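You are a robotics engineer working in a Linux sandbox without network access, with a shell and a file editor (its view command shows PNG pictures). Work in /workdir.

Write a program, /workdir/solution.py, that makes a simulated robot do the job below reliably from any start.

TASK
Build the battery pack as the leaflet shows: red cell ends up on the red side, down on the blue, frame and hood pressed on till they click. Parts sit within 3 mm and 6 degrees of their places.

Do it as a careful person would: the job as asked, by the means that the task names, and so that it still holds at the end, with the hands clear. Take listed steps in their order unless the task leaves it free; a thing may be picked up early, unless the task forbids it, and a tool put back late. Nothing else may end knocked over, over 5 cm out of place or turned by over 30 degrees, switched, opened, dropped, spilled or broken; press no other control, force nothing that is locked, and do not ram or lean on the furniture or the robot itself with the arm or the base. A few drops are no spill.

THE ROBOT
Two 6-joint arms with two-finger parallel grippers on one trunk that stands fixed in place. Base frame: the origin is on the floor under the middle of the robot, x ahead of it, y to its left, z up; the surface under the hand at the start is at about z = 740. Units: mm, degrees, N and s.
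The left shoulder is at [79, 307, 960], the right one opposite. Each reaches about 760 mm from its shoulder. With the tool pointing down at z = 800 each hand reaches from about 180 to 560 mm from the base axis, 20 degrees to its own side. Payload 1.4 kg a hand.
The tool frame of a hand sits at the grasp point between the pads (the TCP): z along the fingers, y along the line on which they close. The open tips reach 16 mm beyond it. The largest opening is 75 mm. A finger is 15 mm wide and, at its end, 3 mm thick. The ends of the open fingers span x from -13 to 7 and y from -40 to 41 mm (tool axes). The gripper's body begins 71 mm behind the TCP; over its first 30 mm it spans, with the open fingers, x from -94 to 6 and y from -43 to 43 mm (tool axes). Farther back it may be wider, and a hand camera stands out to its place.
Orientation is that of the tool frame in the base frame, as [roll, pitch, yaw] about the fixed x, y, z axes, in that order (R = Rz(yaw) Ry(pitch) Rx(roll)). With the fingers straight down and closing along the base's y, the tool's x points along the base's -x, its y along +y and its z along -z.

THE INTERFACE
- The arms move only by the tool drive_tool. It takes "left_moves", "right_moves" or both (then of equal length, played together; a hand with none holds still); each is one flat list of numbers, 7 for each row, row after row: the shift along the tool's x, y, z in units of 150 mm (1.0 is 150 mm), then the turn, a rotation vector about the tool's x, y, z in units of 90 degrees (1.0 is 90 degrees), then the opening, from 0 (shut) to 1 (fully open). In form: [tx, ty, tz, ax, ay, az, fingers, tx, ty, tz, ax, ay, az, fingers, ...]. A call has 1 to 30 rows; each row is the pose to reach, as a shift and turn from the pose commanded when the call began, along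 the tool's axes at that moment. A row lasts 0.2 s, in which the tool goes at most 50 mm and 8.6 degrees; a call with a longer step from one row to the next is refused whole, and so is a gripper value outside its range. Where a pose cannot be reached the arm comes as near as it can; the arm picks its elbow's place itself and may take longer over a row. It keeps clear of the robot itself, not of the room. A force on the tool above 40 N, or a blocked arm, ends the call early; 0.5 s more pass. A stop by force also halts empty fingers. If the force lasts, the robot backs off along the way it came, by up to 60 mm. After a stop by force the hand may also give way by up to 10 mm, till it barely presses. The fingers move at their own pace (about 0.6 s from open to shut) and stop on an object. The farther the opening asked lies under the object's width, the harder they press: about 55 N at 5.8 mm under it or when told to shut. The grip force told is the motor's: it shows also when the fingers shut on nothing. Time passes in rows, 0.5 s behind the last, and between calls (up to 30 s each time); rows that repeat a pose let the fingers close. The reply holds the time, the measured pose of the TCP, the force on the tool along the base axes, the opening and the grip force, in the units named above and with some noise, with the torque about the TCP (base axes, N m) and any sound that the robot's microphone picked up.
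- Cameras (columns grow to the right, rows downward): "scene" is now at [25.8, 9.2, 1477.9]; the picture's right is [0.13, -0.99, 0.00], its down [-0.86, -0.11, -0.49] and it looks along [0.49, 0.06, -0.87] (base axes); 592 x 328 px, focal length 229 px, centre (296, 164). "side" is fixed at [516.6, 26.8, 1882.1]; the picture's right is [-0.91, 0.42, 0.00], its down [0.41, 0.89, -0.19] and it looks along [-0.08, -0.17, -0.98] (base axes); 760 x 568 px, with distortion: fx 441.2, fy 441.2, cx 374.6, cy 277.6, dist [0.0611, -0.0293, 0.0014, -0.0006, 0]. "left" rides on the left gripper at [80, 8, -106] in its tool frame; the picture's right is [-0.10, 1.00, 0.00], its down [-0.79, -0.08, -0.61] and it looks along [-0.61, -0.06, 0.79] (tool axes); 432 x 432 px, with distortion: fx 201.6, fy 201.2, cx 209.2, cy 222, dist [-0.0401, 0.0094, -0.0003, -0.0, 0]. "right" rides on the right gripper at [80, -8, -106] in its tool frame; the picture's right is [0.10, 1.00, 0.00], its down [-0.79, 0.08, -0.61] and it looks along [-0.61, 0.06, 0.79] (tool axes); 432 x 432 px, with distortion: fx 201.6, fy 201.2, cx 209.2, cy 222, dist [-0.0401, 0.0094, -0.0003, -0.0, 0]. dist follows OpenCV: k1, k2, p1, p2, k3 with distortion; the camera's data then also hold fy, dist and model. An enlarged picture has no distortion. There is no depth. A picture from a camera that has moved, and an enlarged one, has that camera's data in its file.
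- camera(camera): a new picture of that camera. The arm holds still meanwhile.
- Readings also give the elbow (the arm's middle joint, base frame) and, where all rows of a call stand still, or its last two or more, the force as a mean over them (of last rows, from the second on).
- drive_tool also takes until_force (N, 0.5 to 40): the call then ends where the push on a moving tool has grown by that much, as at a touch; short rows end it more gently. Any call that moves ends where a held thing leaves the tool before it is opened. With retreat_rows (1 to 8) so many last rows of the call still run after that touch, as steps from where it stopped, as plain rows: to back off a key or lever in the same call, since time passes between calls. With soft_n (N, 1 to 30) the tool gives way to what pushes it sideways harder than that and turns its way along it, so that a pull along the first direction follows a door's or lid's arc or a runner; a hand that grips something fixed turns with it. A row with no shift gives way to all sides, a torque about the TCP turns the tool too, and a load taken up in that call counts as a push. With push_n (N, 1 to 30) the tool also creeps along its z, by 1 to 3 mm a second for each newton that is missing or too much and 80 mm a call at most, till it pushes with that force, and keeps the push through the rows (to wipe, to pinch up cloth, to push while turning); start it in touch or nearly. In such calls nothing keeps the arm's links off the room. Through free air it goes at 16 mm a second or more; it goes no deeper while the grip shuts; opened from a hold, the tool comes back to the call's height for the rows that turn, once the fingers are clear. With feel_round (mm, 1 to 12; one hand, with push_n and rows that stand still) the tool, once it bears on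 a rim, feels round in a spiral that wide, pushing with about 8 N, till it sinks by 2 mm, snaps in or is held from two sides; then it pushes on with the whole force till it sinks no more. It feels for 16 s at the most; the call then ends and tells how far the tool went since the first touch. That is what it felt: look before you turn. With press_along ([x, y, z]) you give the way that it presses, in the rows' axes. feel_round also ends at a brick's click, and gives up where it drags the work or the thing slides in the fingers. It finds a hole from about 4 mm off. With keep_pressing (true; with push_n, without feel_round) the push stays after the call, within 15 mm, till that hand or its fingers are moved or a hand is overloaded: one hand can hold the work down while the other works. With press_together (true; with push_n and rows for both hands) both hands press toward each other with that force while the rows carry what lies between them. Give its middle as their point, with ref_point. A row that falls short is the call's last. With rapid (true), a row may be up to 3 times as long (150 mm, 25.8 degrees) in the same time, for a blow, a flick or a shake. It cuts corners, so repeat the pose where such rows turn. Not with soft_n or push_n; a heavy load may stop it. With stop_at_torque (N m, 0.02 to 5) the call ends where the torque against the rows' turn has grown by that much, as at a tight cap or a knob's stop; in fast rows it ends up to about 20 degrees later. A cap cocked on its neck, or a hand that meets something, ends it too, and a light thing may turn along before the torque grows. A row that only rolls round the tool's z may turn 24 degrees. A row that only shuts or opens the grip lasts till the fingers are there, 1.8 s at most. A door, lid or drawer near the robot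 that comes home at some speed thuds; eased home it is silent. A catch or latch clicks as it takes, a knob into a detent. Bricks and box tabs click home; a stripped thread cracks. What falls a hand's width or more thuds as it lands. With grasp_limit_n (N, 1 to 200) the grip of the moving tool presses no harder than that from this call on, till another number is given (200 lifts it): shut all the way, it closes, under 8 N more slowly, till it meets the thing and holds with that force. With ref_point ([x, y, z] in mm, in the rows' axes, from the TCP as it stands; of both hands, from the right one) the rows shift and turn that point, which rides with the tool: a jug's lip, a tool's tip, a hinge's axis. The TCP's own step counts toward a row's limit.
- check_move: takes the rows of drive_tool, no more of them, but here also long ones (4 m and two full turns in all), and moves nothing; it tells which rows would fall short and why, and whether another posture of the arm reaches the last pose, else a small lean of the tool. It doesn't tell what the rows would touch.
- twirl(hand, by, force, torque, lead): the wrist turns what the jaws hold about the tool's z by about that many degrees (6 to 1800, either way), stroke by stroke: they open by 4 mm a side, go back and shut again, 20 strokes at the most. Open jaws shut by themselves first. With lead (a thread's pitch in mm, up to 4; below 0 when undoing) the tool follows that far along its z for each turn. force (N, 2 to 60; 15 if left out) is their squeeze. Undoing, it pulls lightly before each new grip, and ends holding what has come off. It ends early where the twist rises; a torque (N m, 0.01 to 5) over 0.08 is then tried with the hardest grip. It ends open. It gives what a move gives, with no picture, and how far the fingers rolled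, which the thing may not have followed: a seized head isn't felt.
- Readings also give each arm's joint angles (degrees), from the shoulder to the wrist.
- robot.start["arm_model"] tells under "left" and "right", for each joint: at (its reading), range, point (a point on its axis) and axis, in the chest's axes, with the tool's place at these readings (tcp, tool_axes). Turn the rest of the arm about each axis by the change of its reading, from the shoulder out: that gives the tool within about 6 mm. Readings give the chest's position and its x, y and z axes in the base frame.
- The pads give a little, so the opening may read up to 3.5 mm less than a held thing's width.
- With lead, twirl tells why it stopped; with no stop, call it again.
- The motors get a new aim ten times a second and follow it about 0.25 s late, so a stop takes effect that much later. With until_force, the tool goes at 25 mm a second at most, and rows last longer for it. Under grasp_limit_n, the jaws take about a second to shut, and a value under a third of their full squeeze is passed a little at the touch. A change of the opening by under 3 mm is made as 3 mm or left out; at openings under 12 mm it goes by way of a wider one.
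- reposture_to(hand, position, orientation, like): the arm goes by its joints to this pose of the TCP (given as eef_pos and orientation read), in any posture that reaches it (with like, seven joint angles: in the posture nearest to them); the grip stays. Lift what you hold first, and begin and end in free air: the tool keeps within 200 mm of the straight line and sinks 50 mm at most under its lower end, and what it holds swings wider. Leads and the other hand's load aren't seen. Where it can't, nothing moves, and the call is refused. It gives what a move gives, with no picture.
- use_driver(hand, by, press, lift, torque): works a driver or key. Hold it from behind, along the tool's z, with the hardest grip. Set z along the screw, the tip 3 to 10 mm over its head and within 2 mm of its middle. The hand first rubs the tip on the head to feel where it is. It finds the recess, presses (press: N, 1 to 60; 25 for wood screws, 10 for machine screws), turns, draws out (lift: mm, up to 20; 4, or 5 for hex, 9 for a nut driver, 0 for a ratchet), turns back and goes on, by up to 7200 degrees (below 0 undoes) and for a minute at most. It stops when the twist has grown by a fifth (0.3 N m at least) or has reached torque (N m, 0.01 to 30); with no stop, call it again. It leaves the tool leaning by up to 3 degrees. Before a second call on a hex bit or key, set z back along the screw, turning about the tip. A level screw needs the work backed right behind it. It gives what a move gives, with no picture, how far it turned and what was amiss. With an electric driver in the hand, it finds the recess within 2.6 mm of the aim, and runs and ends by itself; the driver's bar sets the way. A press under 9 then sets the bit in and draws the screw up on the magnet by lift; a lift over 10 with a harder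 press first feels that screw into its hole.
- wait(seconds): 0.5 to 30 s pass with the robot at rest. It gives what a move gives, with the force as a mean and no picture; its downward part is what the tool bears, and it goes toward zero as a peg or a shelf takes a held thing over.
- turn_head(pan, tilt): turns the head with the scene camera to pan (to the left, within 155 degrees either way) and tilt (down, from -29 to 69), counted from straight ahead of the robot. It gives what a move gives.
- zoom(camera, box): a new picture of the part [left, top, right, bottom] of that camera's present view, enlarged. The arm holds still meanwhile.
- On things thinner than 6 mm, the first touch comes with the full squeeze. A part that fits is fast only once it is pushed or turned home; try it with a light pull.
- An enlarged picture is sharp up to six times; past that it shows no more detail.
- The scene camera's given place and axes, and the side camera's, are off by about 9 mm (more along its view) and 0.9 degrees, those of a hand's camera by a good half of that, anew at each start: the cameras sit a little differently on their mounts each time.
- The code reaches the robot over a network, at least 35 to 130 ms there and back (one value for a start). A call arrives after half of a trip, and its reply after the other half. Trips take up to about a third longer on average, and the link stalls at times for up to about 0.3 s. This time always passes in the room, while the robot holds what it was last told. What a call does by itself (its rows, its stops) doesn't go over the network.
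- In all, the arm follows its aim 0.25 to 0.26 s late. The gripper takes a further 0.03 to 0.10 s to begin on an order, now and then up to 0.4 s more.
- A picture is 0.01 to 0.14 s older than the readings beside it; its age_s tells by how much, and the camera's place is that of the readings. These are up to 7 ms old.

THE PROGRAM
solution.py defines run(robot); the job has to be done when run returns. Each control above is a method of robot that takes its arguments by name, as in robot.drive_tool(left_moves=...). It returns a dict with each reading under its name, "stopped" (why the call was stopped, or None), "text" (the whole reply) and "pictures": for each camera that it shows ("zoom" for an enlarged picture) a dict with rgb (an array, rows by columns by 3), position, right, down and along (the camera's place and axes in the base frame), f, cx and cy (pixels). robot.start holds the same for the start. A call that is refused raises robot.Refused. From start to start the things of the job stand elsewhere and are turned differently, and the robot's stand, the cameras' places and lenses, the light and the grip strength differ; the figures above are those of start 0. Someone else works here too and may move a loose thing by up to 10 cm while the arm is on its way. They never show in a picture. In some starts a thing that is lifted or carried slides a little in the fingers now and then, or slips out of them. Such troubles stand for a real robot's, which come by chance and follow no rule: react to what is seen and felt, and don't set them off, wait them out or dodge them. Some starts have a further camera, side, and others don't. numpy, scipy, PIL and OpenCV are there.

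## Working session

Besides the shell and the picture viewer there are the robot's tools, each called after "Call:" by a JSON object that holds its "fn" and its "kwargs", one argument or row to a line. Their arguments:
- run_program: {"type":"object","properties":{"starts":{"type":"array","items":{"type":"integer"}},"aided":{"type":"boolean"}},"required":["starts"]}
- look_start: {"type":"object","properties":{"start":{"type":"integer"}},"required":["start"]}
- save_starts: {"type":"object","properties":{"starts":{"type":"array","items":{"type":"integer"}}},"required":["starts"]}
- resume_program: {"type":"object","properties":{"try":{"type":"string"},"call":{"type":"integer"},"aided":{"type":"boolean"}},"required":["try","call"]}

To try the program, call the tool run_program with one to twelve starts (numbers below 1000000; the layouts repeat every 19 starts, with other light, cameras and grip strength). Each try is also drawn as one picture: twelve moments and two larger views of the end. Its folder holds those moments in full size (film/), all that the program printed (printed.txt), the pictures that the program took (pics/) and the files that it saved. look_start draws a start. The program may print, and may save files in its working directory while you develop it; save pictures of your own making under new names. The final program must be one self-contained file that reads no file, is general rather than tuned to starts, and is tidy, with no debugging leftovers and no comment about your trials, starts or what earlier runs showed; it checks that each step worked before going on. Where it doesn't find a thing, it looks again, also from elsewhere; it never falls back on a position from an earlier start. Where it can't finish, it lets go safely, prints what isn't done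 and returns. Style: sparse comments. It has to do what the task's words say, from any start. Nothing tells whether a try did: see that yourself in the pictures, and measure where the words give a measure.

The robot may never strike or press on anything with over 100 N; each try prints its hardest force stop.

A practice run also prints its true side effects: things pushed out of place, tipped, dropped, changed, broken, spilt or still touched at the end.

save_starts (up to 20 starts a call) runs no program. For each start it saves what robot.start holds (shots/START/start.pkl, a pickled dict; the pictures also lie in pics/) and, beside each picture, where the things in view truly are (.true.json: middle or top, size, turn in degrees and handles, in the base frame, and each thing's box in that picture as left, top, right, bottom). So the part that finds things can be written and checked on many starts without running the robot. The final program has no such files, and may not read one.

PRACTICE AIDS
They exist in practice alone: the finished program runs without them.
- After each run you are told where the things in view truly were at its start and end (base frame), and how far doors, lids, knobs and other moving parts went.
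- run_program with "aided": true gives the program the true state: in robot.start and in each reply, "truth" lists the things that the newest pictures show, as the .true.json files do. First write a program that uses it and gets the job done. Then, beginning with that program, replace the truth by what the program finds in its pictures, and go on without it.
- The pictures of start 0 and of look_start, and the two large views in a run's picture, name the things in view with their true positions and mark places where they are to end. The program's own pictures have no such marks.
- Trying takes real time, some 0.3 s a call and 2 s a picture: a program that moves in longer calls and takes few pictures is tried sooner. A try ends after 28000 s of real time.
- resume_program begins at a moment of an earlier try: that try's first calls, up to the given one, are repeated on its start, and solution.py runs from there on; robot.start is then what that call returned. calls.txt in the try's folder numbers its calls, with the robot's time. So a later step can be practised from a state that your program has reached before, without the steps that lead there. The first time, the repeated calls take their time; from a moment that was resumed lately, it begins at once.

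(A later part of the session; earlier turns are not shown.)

Call:
{"fn": "run_program", "kwargs": {
  "starts": [1,4,5,6,7,8,9,10,11,12,13,14]
}}

```text
start 1: the program did not end by itself; ended at 6 s after 10 calls; force stops 0; side effects: none; picture: runs/025_start1/film.png
truly, at the start (base frame, mm): green pack cell middle [473.0, 95.0, 775.0], turned -139.0 degrees; green pack cell middle [627.0, 187.0, 775.0], turned -171.0 degrees; green pack cell middle [333.0, -35.0, 775.0], turned 83.0 degrees; green pack cell middle [441.0, 266.0, 779.0], turned -70.0 degrees; green pack cell middle [377.0, 296.0, 779.0], turned -70.0 degrees; green pack cell middle [407.0, 360.0, 779.0], turned -70.0 degrees; red bus bar middle [471.0, -81.0, 754.0], turned -29.0 degrees; blue bus bar middle [641.0, -379.0, 754.0], turned 163.0 degrees; green circuit board middle [579.0, -251.0, 749.0], turned -173.0 degrees; white spacer frame middle [264.0, -144.0, 749.0], turned 89.0 degrees; clear pack hood middle [449.0, -201.0, 773.0], turned 154.0 degrees; yellow cell holder middle [401.0, 304.0, 751.0], turned -70.0 degrees; pack base middle [580.0, 10.0, 781.0], turned -90.0 degrees
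truly, at the end (base frame, mm): green pack cell middle [473.0, 95.0, 775.0], turned -139.0 degrees; green pack cell middle [627.0, 187.0, 775.0], turned -171.0 degrees; green pack cell middle [333.0, -35.0, 775.0], turned 83.0 degrees; green pack cell middle [441.0, 266.0, 779.0], turned -70.0 degrees; green pack cell middle [377.0, 296.0, 779.0], turned -70.0 degrees; green pack cell middle [407.0, 360.0, 779.0], turned -70.0 degrees; red bus bar middle [471.0, -81.0, 754.0], turned -29.0 degrees; blue bus bar middle [641.0, -379.0, 754.0], turned 163.0 degrees; green circuit board middle [579.0, -251.0, 749.0], turned -173.0 degrees; white spacer frame middle [264.0, -144.0, 749.0], turned 89.0 degrees; clear pack hood middle [449.0, -201.0, 773.0], turned 154.0 degrees

start 4: the program did not end by itself; ended at 6 s after 12 calls; force stops 0; side effects: none; picture: runs/025_start4/film.png
truly, at the start (base frame, mm): green pack cell middle [529.0, 118.0, 775.0], turned -177.0 degrees; green pack cell middle [580.0, 427.0, 775.0], turned 128.0 degrees; green pack cell middle [412.0, 242.0, 775.0], turned 25.0 degrees; green pack cell middle [558.0, 258.0, 779.0], turned -98.0 degrees; green pack cell middle [515.0, 315.0, 779.0], turned -98.0 degrees; green pack cell middle [572.0, 357.0, 779.0], turned -98.0 degrees; red bus bar middle [674.0, -107.0, 754.0], turned 80.0 degrees; blue bus bar middle [335.0, -341.0, 754.0], turned 143.0 degrees; green circuit board middle [502.0, 27.0, 749.0], turned 95.0 degrees; white spacer frame middle [399.0, 108.0, 749.0], turned 55.0 degrees; clear pack hood middle [784.0, -212.0, 773.0], turned -161.0 degrees; yellow cell holder middle [540.0, 311.0, 751.0], turned -98.0 degrees; thing middle [571.0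, 665.0, 778.0], turned -90.0 degrees; pack base middle [630.0, 60.0, 781.0], turned -90.0 degrees
truly, at the end (base frame, mm): green pack cell middle [529.0, 118.0, 775.0], turned -177.0 degrees; green pack cell middle [580.0, 427.0, 775.0], turned 128.0 degrees; green pack cell middle [412.0, 242.0, 775.0], turned 25.0 degrees; green pack cell middle [558.0, 258.0, 779.0], turned -98.0 degrees; green pack cell middle [515.0, 315.0, 779.0], turned -98.0 degrees; green pack cell middle [572.0, 357.0, 779.0], turned -98.0 degrees; red bus bar middle [674.0, -107.0, 754.0], turned 80.0 degrees; blue bus bar middle [335.0, -341.0, 754.0], turned 143.0 degrees; green circuit board middle [502.0, 27.0, 749.0], turned 95.0 degrees; white spacer frame middle [399.0, 108.0, 749.0], turned 55.0 degrees; clear pack hood middle [784.0, -212.0, 773.0], turned -161.0 degrees

start 5: the program ran to its end; ended at 1530 s after 907 calls; force stops 3, the hardest at 40 N; side effects: none; picture: runs/025_start5/film.png
truly, at the start (base frame, mm): green pack cell middle [464.0, 456.0, 775.0], turned 21.0 degrees; green pack cell middle [570.0, 77.0, 775.0], turned -17.0 degrees; green pack cell middle [488.0, 143.0, 775.0], turned 130.0 degrees; green pack cell middle [597.0, 266.0, 779.0], turned -103.0 degrees; green pack cell middle [560.0, 326.0, 779.0], turned -103.0 degrees; green pack cell middle [620.0, 363.0, 779.0], turned -103.0 degrees; red bus bar middle [656.0, -124.0, 754.0], turned 67.0 degrees; blue bus bar middle [531.0, -228.0, 754.0], turned -130.0 degrees; green circuit board middle [420.0, 47.0, 749.0], turned -117.0 degrees; white spacer frame middle [445.0, -90.0, 749.0], turned -160.0 degrees; clear pack hood middle [372.0, -341.0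, 773.0], turned -20.0 degrees; thing middle [619.0, -545.0, 779.0], turned -90.0 degrees; yellow cell holder middle [584.0, 320.0, 751.0], turned -103.0 degrees
truly, at the end (base frame, mm): green pack cell middle [667.0, 86.0, 789.0], turned -14.0 degrees; green pack cell middle [667.0, 60.0, 789.0], turned -26.0 degrees; green pack cell middle [666.0, 34.0, 789.0], turned 129.0 degrees; green pack cell middle [693.0, 86.0, 789.0], turned -124.0 degrees; green pack cell middle [693.0, 60.0, 789.0], turned -128.0 degrees; green pack cell middle [693.0, 34.0, 789.0], turned -147.0 degrees; red bus bar middle [667.0, 59.0, 838.0], turned -90.0 degrees; blue bus bar middle [692.0, 60.0, 838.0], turned -90.0 degrees; green circuit board middle [680.0, 60.0, 842.0], turned -90.0 degrees; white spacer frame middle [680.0, 60.0, 822.0], turned -90.0 degrees; clear pack hood middle [680.0, 60.0, 824.0], turned 89.0 degrees
Setback: the fingers missed the hood
Setback: the right arm was stopped: stopped in row 1 (right hand): the force on the tool passed its limit at 40 N (the readings are from after the stop); the commanded pose is now the measured one
Setback: the right arm was stopped: stopped in row 1 (right hand): the force on the tool passed its limit at 40 N (the readings are from after the stop); the commanded pose is now the measured one
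Setback: the fingers missed the hood
Setback: the right arm was stopped: stopped in row 1 (right hand): the force on the tool passed its limit at 40 N (the readings are from after the stop); the commanded pose is now the measured one
Setback: the fingers missed the hood
Setback: the fingers missed the hood
Setback: the fingers missed the hood
The pack is built.

start 6: the program ran to its end; ended at 1214 s after 978 calls; force stops 0; side effects: none; picture: runs/025_start6/film.png
truly, at the start (base frame, mm): green pack cell middle [573.0, 174.0, 775.0], turned 70.0 degrees; green pack cell middle [441.0, 166.0, 775.0], turned 174.0 degrees; green pack cell middle [390.0, 401.0, 775.0], turned -165.0 degrees; green pack cell middle [544.0, 307.0, 779.0], turned -102.0 degrees; green pack cell middle [506.0, 366.0, 779.0], turned -102.0 degrees; green pack cell middle [565.0, 404.0, 779.0], turned -102.0 degrees; red bus bar middle [464.0, 36.0, 754.0], turned -171.0 degrees; blue bus bar middle [348.0, -388.0, 754.0], turned -91.0 degrees; green circuit board middle [630.0, -274.0, 749.0], turned -55.0 degrees; white spacer frame middle [507.0, -224.0, 749.0], turned 141.0 degrees; clear pack hood middle [759.0, -329.0, 773.0], turned 21.0 degrees; yellow cell holder middle [530.0, 361.0, 751.0], turned -102.0 degrees; thing middle [571.0, 665.0, 778.0], turned -90.0 degrees
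truly, at the end (base frame, mm): green pack cell middle [617.0, 60.0, 789.0], turned 57.0 degrees; green pack cell middle [616.0, 33.0, 789.0], turned 168.0 degrees; green pack cell middle [617.0, 86.0, 789.0], turned 157.0 degrees; green pack cell middle [643.0, 60.0, 789.0], turned -131.0 degrees; green pack cell middle [642.0, 34.0, 789.0], turned -147.0 degrees; green pack cell middle [643.0, 85.0, 789.0], turned -163.0 degrees; red bus bar middle [617.0, 59.0, 838.0], turned -90.0 degrees; blue bus bar middle [643.0, 59.0, 838.0], turned -91.0 degrees; green circuit board middle [630.0, 59.0, 842.0], turned -90.0 degrees; white spacer frame middle [630.0, 59.0, 822.0], turned 90.0 degrees; clear pack hood middle [657.0, -363.0, 794.0], turned -132.0 degrees
Setback: the base is not seen
Setback: the base is not seen
Setback: the hood is not seen
Setback: the hood is not seen
Setback: the hood is not seen
Setback: the hood is not seen
Setback: the hood is not seen
Setback: the hood is not seen
Setback: the hood is not seen
Setback: the hood is not seen
Setback: the hood is not seen
Setback: the hood is not seen
Setback: the hood is not seen
Not done: hood

start 7: the program ran to its end; ended at 973 s after 565 calls; force stops 0; side effects: none; picture: runs/025_start7/film.png
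truly, at the start (base frame, mm): green pack cell middle [486.0, 36.0, 775.0], turned 20.0 degrees; green pack cell middle [431.0, 24.0, 775.0], turned 10.0 degrees; green pack cell middle [564.0, 316.0, 775.0], turned 80.0 degrees; green pack cell middle [623.0, 168.0, 779.0], turned -58.0 degrees; green pack cell middle [554.0, 183.0, 779.0], turned -58.0 degrees; green pack cell middle [570.0, 252.0, 779.0], turned -58.0 degrees; red bus bar middle [519.0, -330.0, 754.0], turned 56.0 degrees; blue bus bar middle [433.0, -454.0, 754.0], turned 179.0 degrees; green circuit board middle [471.0, -101.0, 749.0], turned -126.0 degrees; white spacer frame middle [572.0, -203.0, 749.0], turned -5.0 degrees; clear pack hood middle [777.0, -327.0, 773.0], turned 22.0 degrees; thing middle [571.0, 565.0, 778.0], turned -90.0 degrees; thing middle [569.0, -645.0, 779.0], turned -90.0 degrees
truly, at the end (base frame, mm): green pack cell middle [617.0, -14.0, 789.0], turned 12.0 degrees; green pack cell middle [617.0, -66.0, 789.0], turned -10.0 degrees; green pack cell middle [617.0, -40.0, 789.0], turned 40.0 degrees; green pack cell middle [643.0, -66.0, 789.0], turned -101.0 degrees; green pack cell middle [643.0, -40.0, 789.0], turned -79.0 degrees; green pack cell middle [643.0, -14.0, 789.0], turned -99.0 degrees; red bus bar middle [616.0, -40.0, 838.0], turned -89.0 degrees; blue bus bar middle [642.0, -40.0, 838.0], turned -89.0 degrees; green circuit board middle [629.0, -41.0, 842.0], turned -90.0 degrees; white spacer frame middle [630.0, -40.0, 822.0], turned 90.0 degrees; clear pack hood middle [630.0, -40.0, 824.0], turned 90.0 degrees
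Setback: the left arm was stopped: stopped in row 10 (left hand): the held thing left the tool; the commanded pose is now the measured one
The pack is built.

start 8: the program ran to its end; ended at 726 s after 452 calls; force stops 0; side effects: tp blue is still touched; picture: runs/025_start8/film.png
truly, at the start (base frame, mm): green pack cell middle [706.0, 105.0, 775.0], turned 11.0 degrees; green pack cell middle [619.0, 76.0, 775.0], turned -162.0 degrees; green pack cell middle [495.0, 59.0, 775.0], turned -165.0 degrees; green pack cell middle [572.0, 216.0, 779.0], turned -68.0 degrees; green pack cell middle [507.0, 243.0, 779.0], turned -68.0 degrees; green pack cell middle [535.0, 308.0, 779.0], turned -68.0 degrees; red bus bar middle [561.0, -386.0, 754.0], turned 90.0 degrees; blue bus bar middle [473.0, -495.0, 754.0], turned -119.0 degrees; green circuit board middle [429.0, -223.0, 749.0], turned 83.0 degrees; white spacer frame middle [511.0, -97.0, 749.0], turned -17.0 degrees; clear pack hood middle [675.0, -334.0, 773.0], turned -152.0 degrees; yellow cell holder middle [530.0, 253.0, 751.0], turned -68.0 degrees; thing middle [621.0, 565.0, 778.0], turned -90.0 degrees
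truly, at the end (base frame, mm): green pack cell middle [668.0, -15.0, 789.0], turned -9.0 degrees; green pack cell middle [667.0, -67.0, 789.0], turned -168.0 degrees; green pack cell middle [667.0, -41.0, 789.0], turned 174.0 degrees; green pack cell middle [694.0, -67.0, 789.0], turned -87.0 degrees; green pack cell middle [694.0, -40.0, 789.0], turned -101.0 degrees; green pack cell middle [693.0, -14.0, 789.0], turned -87.0 degrees; red bus bar middle [561.0, -386.0, 754.0], turned 90.0 degrees; blue bus bar middle [690.0, -41.0, 924.0], turned -91.0 degrees; green circuit board middle [429.0, -223.0, 749.0], turned 83.0 degrees; white spacer frame middle [681.0, -41.0, 822.0], turned -90.0 degrees; clear pack hood middle [675.0, -334.0, 773.0], turned -152.0 degrees; pack base middle [681.0, -41.0, 781.0], turned -90.0 degrees; battery pack leaflet middle [875.0, -10.0, 873.0], turned -95.0 degrees; yellow cell holder middle [530.0, 253.0, 751.0], turned -68.0 degrees
Setback: the blue bus bar does not go in
Setback: there is no place to put the blue bus bar down
Setback: there is no place to put the blue bus bar down
Setback: there is no place to put the blue bus bar down
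Setback: there is no place to put the blue bus bar down
Setback: there is no place to put the blue bus bar down
Setback: there is no place to put the blue bus bar down
Setback: there is no place to put the blue bus bar down
Setback: there is no place to put the blue bus bar down
Setback: there is no place to put the blue bus bar down
Setback: there is no place to put the blue bus bar down
Setback: there is no place to put the blue bus bar down
Setback: there is no place to put the blue bus bar down
Setback: there is no place to put the blue bus bar down
Setback: there is no place to put the blue bus bar down
Not done: blue bus bar, red bus bar, circuit board, hood

start 9: the program did not end by itself; ended at 5 s after 12 calls; force stops 0; side effects: none; picture: runs/025_start9/film.png
truly, at the start (base frame, mm): green pack cell middle [554.0, 284.0, 775.0], turned 102.0 degrees; green pack cell middle [416.0, 232.0, 775.0], turned -115.0 degrees; green pack cell middle [469.0, 256.0, 775.0], turned 156.0 degrees; green pack cell middle [493.0, 349.0, 779.0], turned -92.0 degrees; green pack cell middle [445.0, 400.0, 779.0], turned -92.0 degrees; green pack cell middle [496.0, 449.0, 779.0], turned -92.0 degrees; red bus bar middle [321.0, -124.0, 754.0], turned -107.0 degrees; blue bus bar middle [497.0, -40.0, 754.0], turned -93.0 degrees; green circuit board middle [485.0, 139.0, 749.0], turned -84.0 degrees; white spacer frame middle [354.0, 146.0, 749.0], turned 36.0 degrees; clear pack hood middle [728.0, -62.0, 773.0], turned -97.0 degrees; yellow cell holder middle [470.0, 400.0, 751.0], turned -92.0 degrees
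truly, at the end (base frame, mm): green pack cell middle [554.0, 284.0, 775.0], turned 102.0 degrees; green pack cell middle [416.0, 232.0, 775.0], turned -115.0 degrees; green pack cell middle [469.0, 256.0, 775.0], turned 156.0 degrees; green pack cell middle [493.0, 349.0, 779.0], turned -92.0 degrees; green pack cell middle [445.0, 400.0, 779.0], turned -92.0 degrees; green pack cell middle [496.0, 449.0, 779.0], turned -92.0 degrees; red bus bar middle [321.0, -124.0, 754.0], turned -107.0 degrees; blue bus bar middle [497.0, -40.0, 754.0], turned -93.0 degrees; green circuit board middle [485.0, 139.0, 749.0], turned -84.0 degrees; white spacer frame middle [354.0, 146.0, 749.0], turned 36.0 degrees; clear pack hood middle [728.0, -62.0, 773.0], turned -97.0 degrees

start 10: the program crashed; ended at 718 s after 393 calls; force stops 2, the hardest at 40 N; side effects: none; picture: runs/025_start10/film.png
truly, at the start (base frame, mm): green pack cell middle [582.0, 251.0, 775.0], turned -121.0 degrees; green pack cell middle [750.0, 132.0, 775.0], turned -93.0 degrees; green pack cell middle [451.0, 7.0, 775.0], turned 155.0 degrees; green pack cell middle [506.0, 183.0, 779.0], turned -64.0 degrees; green pack cell middle [439.0, 206.0, 779.0], turned -64.0 degrees; green pack cell middle [462.0, 273.0, 779.0], turned -64.0 degrees; red bus bar middle [556.0, -474.0, 754.0], turned -166.0 degrees; blue bus bar middle [500.0, -395.0, 754.0], turned -14.0 degrees; green circuit board middle [559.0, -295.0, 749.0], turned -23.0 degrees; white spacer frame middle [511.0, -170.0, 749.0], turned -5.0 degrees; clear pack hood middle [710.0, -235.0, 773.0], turned -21.0 degrees; yellow cell holder middle [462.0, 217.0, 751.0], turned -64.0 degrees;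 thing middle [621.0, 565.0, 778.0], turned -90.0 degrees
truly, at the end (base frame, mm): green pack cell middle [667.0, -66.0, 789.0], turned -108.0 degrees; green pack cell middle [667.0, -14.0, 789.0], turned -110.0 degrees; green pack cell middle [668.0, -41.0, 789.0], turned 132.0 degrees; green pack cell middle [694.0, -66.0, 789.0], turned -101.0 degrees; green pack cell middle [694.0, -40.0, 789.0], turned -102.0 degrees; green pack cell middle [694.0, -15.0, 789.0], turned -83.0 degrees; red bus bar middle [556.0, -474.0, 754.0], turned -166.0 degrees; blue bus bar middle [500.0, -395.0, 754.0], turned -14.0 degrees; green circuit board middle [559.0, -295.0, 749.0], turned -23.0 degrees; white spacer frame middle [680.0, -40.0, 823.0], turned 91.0 degrees; clear pack hood middle [710.0, -235.0, 773.0], turned -21.0 degrees
Setback: the frame does not sit in its place
Traceback (most recent call last):
  File "solution.py", line 1832, in run
    Job(robot).build()
    ~~~~~~~~~~~~~~~~^^
  File "solution.py", line 1814, in build
    self.regroup()
    ~~~~~~~~~~~~^^
  File "solution.py", line 1794, in regroup
    eye = self.watch(self.arms[int(self.base.T[1, 3] < 0)], HEIGHTS[thing.kind][1])
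  File "solution.py", line 1581, in watch
    self.move(arm, T, 75)
    ~~~~~~~~~^^^^^^^^^^^^
  File "solution.py", line 1296, in move
    arm.sweep(path, opening)
    ~~~~~~~~~^^^^^^^^^^^^^^^
  File "solution.py", line 1180, in sweep
    self.follow(np.array([np.interp(at, far, joint) for joint in qs.T]).T, opening)
    ~~~~~~~~~~~^^^^^^^^^^^^^^^^^^^^^^^^^^^^^^^^^^^^^^^^^^^^^^^^^^^^^^^^^^^^^^^^^^^^
  File "solution.py", line 1152, in follow
    self.drive(aims + aims[-1:], opening)
    ~~~~~~~~~~^^^^^^^^^^^^^^^^^^^^^^^^^^^
  File "solution.py", line 1125, in drive
    self.note(self.robot.drive_tool(**{self.name + '_moves': np.concatenate(moves).tolist()}))
              ~~~~~~~~~~~~~~~~~~~~~^^^^^^^^^^^^^^^^^^^^^^^^^^^^^^^^^^^^^^^^^^^^^^^^^^^^^^^^^^
Refused: row 6 steps farther than a row can; nothing moved

start 11: the program ran to its end; ended at 658 s after 457 calls; force stops 0; side effects: none; picture: runs/025_start11/film.png
truly, at the start (base frame, mm): green pack cell middle [351.0, -31.0, 775.0], turned 24.0 degrees; green pack cell middle [639.0, 47.0, 775.0], turned 121.0 degrees; green pack cell middle [562.0, 160.0, 775.0], turned -179.0 degrees; green pack cell middle [504.0, 139.0, 779.0], turned -88.0 degrees; green pack cell middle [452.0, 187.0, 779.0], turned -88.0 degrees; green pack cell middle [500.0, 239.0, 779.0], turned -88.0 degrees; red bus bar middle [779.0, -210.0, 754.0], turned -179.0 degrees; blue bus bar middle [383.0, -342.0, 754.0], turned 68.0 degrees; green circuit board middle [491.0, -60.0, 749.0], turned 131.0 degrees; white spacer frame middle [531.0, -264.0, 749.0], turned -58.0 degrees; clear pack hood middle [505.0, -411.0, 773.0], turned -22.0 degrees; thing middle [571.0, 515.0, 778.0], turned -90.0 degrees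; pack base middle [630.0, -90.0, 781.0], turned -90.0 degrees; yellow cell holder middle [477.0, 188.0, 751.0], turned -88.0 degrees
truly, at the end (base frame, mm): green pack cell middle [616.0, -90.0, 789.0], turned 11.0 degrees; green pack cell middle [616.0, -117.0, 789.0], turned 117.0 degrees; green pack cell middle [617.0, -65.0, 789.0], turned 165.0 degrees; green pack cell middle [643.0, -117.0, 789.0], turned -124.0 degrees; green pack cell middle [643.0, -91.0, 789.0], turned -124.0 degrees; green pack cell middle [642.0, -65.0, 789.0], turned -104.0 degrees; red bus bar middle [779.0, -210.0, 754.0], turned -179.0 degrees; blue bus bar middle [642.0, -91.0, 838.0], turned -90.0 degrees; green circuit board middle [491.0, -60.0, 749.0], turned 131.0 degrees; white spacer frame middle [629.0, -91.0, 822.0], turned -90.0 degrees; clear pack hood middle [505.0, -411.0, 773.0], turned -22.0 degrees
Setback: no grip reaches the red bus bar
Setback: no grip reaches the red bus bar
Setback: no grip reaches the red bus bar
Setback: no grip reaches the red bus bar
Setback: no grip reaches the red bus bar
Setback: no grip reaches the red bus bar
Setback: no grip reaches the red bus bar
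Setback: no grip reaches the red bus bar
Setback: no grip reaches the red bus bar
Setback: no grip reaches the red bus bar
Setback: no grip reaches the red bus bar
Setback: no grip reaches the red bus bar
Setback: no grip reaches the red bus bar
Setback: no grip reaches the red bus bar
Not done: red bus bar, circuit board, hood

start 12: the program ran to its end; ended at 925 s after 498 calls; force stops 0; side effects: none; picture: runs/025_start12/film.png
truly, at the start (base frame, mm): green pack cell middle [563.0, 60.0, 775.0], turned 19.0 degrees; green pack cell middle [483.0, -40.0, 775.0], turned 91.0 degrees; green pack cell middle [500.0, 65.0, 775.0], turned 178.0 degrees; green pack cell middle [484.0, 221.0, 779.0], turned -105.0 degrees; green pack cell middle [449.0, 282.0, 779.0], turned -105.0 degrees; green pack cell middle [510.0, 317.0, 779.0], turned -105.0 degrees; red bus bar middle [419.0, -493.0, 754.0], turned 51.0 degrees; blue bus bar middle [369.0, -95.0, 754.0], turned -14.0 degrees; green circuit board middle [398.0, -294.0, 749.0], turned 60.0 degrees; white spacer frame middle [552.0, -215.0, 749.0], turned 150.0 degrees; clear pack hood middle [642.0, -390.0, 773.0], turned 73.0 degrees; yellow cell holder middle [473.0, 275.0, 751.0], turned -105.0 degrees; pack base middle [580.0, -40.0, 781.0], turned -90.0 degrees
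truly, at the end (base frame, mm): green pack cell middle [567.0, -40.0, 789.0], turned 9.0 degrees; green pack cell middle [567.0, -66.0, 789.0], turned 81.0 degrees; green pack cell middle [567.0, -14.0, 789.0], turned 179.0 degrees; green pack cell middle [593.0, -66.0, 789.0], turned -144.0 degrees; green pack cell middle [593.0, -14.0, 789.0], turned -133.0 degrees; green pack cell middle [593.0, -40.0, 789.0], turned -146.0 degrees; red bus bar middle [566.0, -40.0, 838.0], turned -90.0 degrees; blue bus bar middle [593.0, -40.0, 838.0], turned -91.0 degrees; green circuit board middle [579.0, -40.0, 842.0], turned -90.0 degrees; white spacer frame middle [580.0, -40.0, 822.0], turned 90.0 degrees; clear pack hood middle [580.0, -40.0, 824.0], turned 90.0 degrees
The pack is built.

start 13: the program ran to its end; ended at 742 s after 435 calls; force stops 0; side effects: none; picture: runs/025_start13/film.png
truly, at the start (base frame, mm): green pack cell middle [629.0, 63.0, 775.0], turned -51.0 degrees; green pack cell middle [489.0, 49.0, 775.0], turned -92.0 degrees; green pack cell middle [595.0, 12.0, 775.0], turned 7.0 degrees; green pack cell middle [521.0, 113.0, 779.0], turned -83.0 degrees; green pack cell middle [466.0, 156.0, 779.0], turned -83.0 degrees; green pack cell middle [510.0, 212.0, 779.0], turned -83.0 degrees; red bus bar middle [507.0, -421.0, 754.0], turned 54.0 degrees; blue bus bar middle [647.0, -311.0, 754.0], turned -69.0 degrees; green circuit board middle [482.0, -96.0, 749.0], turned -117.0 degrees; white spacer frame middle [333.0, -116.0, 749.0], turned 115.0 degrees; clear pack hood middle [331.0, -307.0, 773.0], turned 85.0 degrees; thing middle [571.0, 465.0, 778.0], turned -90.0 degrees; yellow cell holder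 middle [490.0, 159.0, 751.0], turned -83.0 degrees; pack base middle [630.0, -140.0, 781.0], turned -90.0 degrees; thing middle [571.0, 675.0, 778.0], turned -90.0 degrees; thing middle [677.0, 465.0, 778.0], turned -90.0 degrees
truly, at the end (base frame, mm): green pack cell middle [617.0, -115.0, 789.0], turned -56.0 degrees; green pack cell middle [617.0, -140.0, 789.0], turned -109.0 degrees; green pack cell middle [617.0, -166.0, 789.0], turned -4.0 degrees; green pack cell middle [643.0, -166.0, 789.0], turned -114.0 degrees; green pack cell middle [643.0, -141.0, 789.0], turned -112.0 degrees; green pack cell middle [643.0, -115.0, 789.0], turned -101.0 degrees; red bus bar middle [617.0, -141.0, 838.0], turned -89.0 degrees; blue bus bar middle [642.0, -141.0, 838.0], turned -90.0 degrees; green circuit board middle [630.0, -141.0, 842.0], turned -90.0 degrees; white spacer frame middle [630.0, -141.0, 822.0], turned 90.0 degrees; clear pack hood middle [630.0, -141.0, 824.0], turned 91.0 degrees
The pack is built.

start 14: the program ran to its end; ended at 1149 s after 653 calls; force stops 0; side effects: none; picture: runs/025_start14/film.png
truly, at the start (base frame, mm): green pack cell middle [528.0, 654.0, 775.0], turned -154.0 degrees; green pack cell middle [516.0, 372.0, 775.0], turned 18.0 degrees; green pack cell middle [406.0, 261.0, 775.0], turned -151.0 degrees; green pack cell middle [428.0, 398.0, 779.0], turned -87.0 degrees; green pack cell middle [376.0, 446.0, 779.0], turned -87.0 degrees; green pack cell middle [423.0, 498.0, 779.0], turned -87.0 degrees; red bus bar middle [458.0, -92.0, 754.0], turned 68.0 degrees; blue bus bar middle [402.0, 161.0, 754.0], turned 95.0 degrees; green circuit board middle [499.0, 69.0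, 749.0], turned -23.0 degrees; white spacer frame middle [538.0, -87.0, 749.0], turned -97.0 degrees; clear pack hood middle [739.0, -105.0, 773.0], turned -34.0 degrees; yellow cell holder middle [401.0, 447.0, 751.0], turned -87.0 degrees; thing middle [569.0, -345.0, 779.0], turned -90.0 degrees; thing middle [677.0, -345.0, 779.0], turned -90.0 degrees
truly, at the end (base frame, mm): green pack cell middle [617.0, 286.0, 789.0], turned 167.0 degrees; green pack cell middle [616.0, 260.0, 789.0], turned 10.0 degrees; green pack cell middle [616.0, 234.0, 789.0], turned -150.0 degrees; green pack cell middle [642.0, 234.0, 789.0], turned -117.0 degrees; green pack cell middle [643.0, 286.0, 789.0], turned -106.0 degrees; green pack cell middle [643.0, 260.0, 789.0], turned -116.0 degrees; red bus bar middle [616.0, 260.0, 838.0], turned -90.0 degrees; blue bus bar middle [642.0, 260.0, 838.0], turned -90.0 degrees; green circuit board middle [628.0, 261.0, 842.0], turned -90.0 degrees; white spacer frame middle [629.0, 260.0, 822.0], turned -90.0 degrees; clear pack hood middle [652.0, -61.0, 794.0], turned -99.0 degrees
Setback: the right camera does not see its fingers and the base
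Setback: the hood is not where it was
Setback: the hood is not where it was
Setback: the hood is not where it was
Setback: the hood is not where it was
Setback: the hood is not where it was
Setback: the hood is not where it was
Setback: the hood is not where it was
Setback: the hood is not where it was
Setback: the hood is not where it was
Setback: the hood is not where it was
Setback: the hood is not where it was
Setback: the hood is not where it was
Not done: hood
```

```bash
cd /workdir; ls; wc -l *.py
```

```text
__pycache__
arm.py
build.py
d.py
dev.py
ed.py
eyes.py
hl.py
job.py
kin.py
lay.py
lg
mont.py
old
parts.py
pics
pl.py
plan.py
runs
shots
sm.py
solution.py
start0
survey.py
tc.py
tp.py
trace_.py
ts.py
vis.py
x1.py
x2.py
xb.sh
xbegin.py
   204 arm.py
     9 build.py
     8 d.py
    29 dev.py
     7 ed.py
   241 eyes.py
     6 hl.py
   331 job.py
   117 kin.py
    10 lay.py
    12 mont.py
   175 parts.py
     9 pl.py
   349 plan.py
    18 sm.py
  1832 solution.py
   169 survey.py
    15 tc.py
    35 tp.py
    14 trace_.py
    11 ts.py
   243 vis.py
    14 x1.py
    26 x2.py
    14 xbegin.py
  3898 total
```

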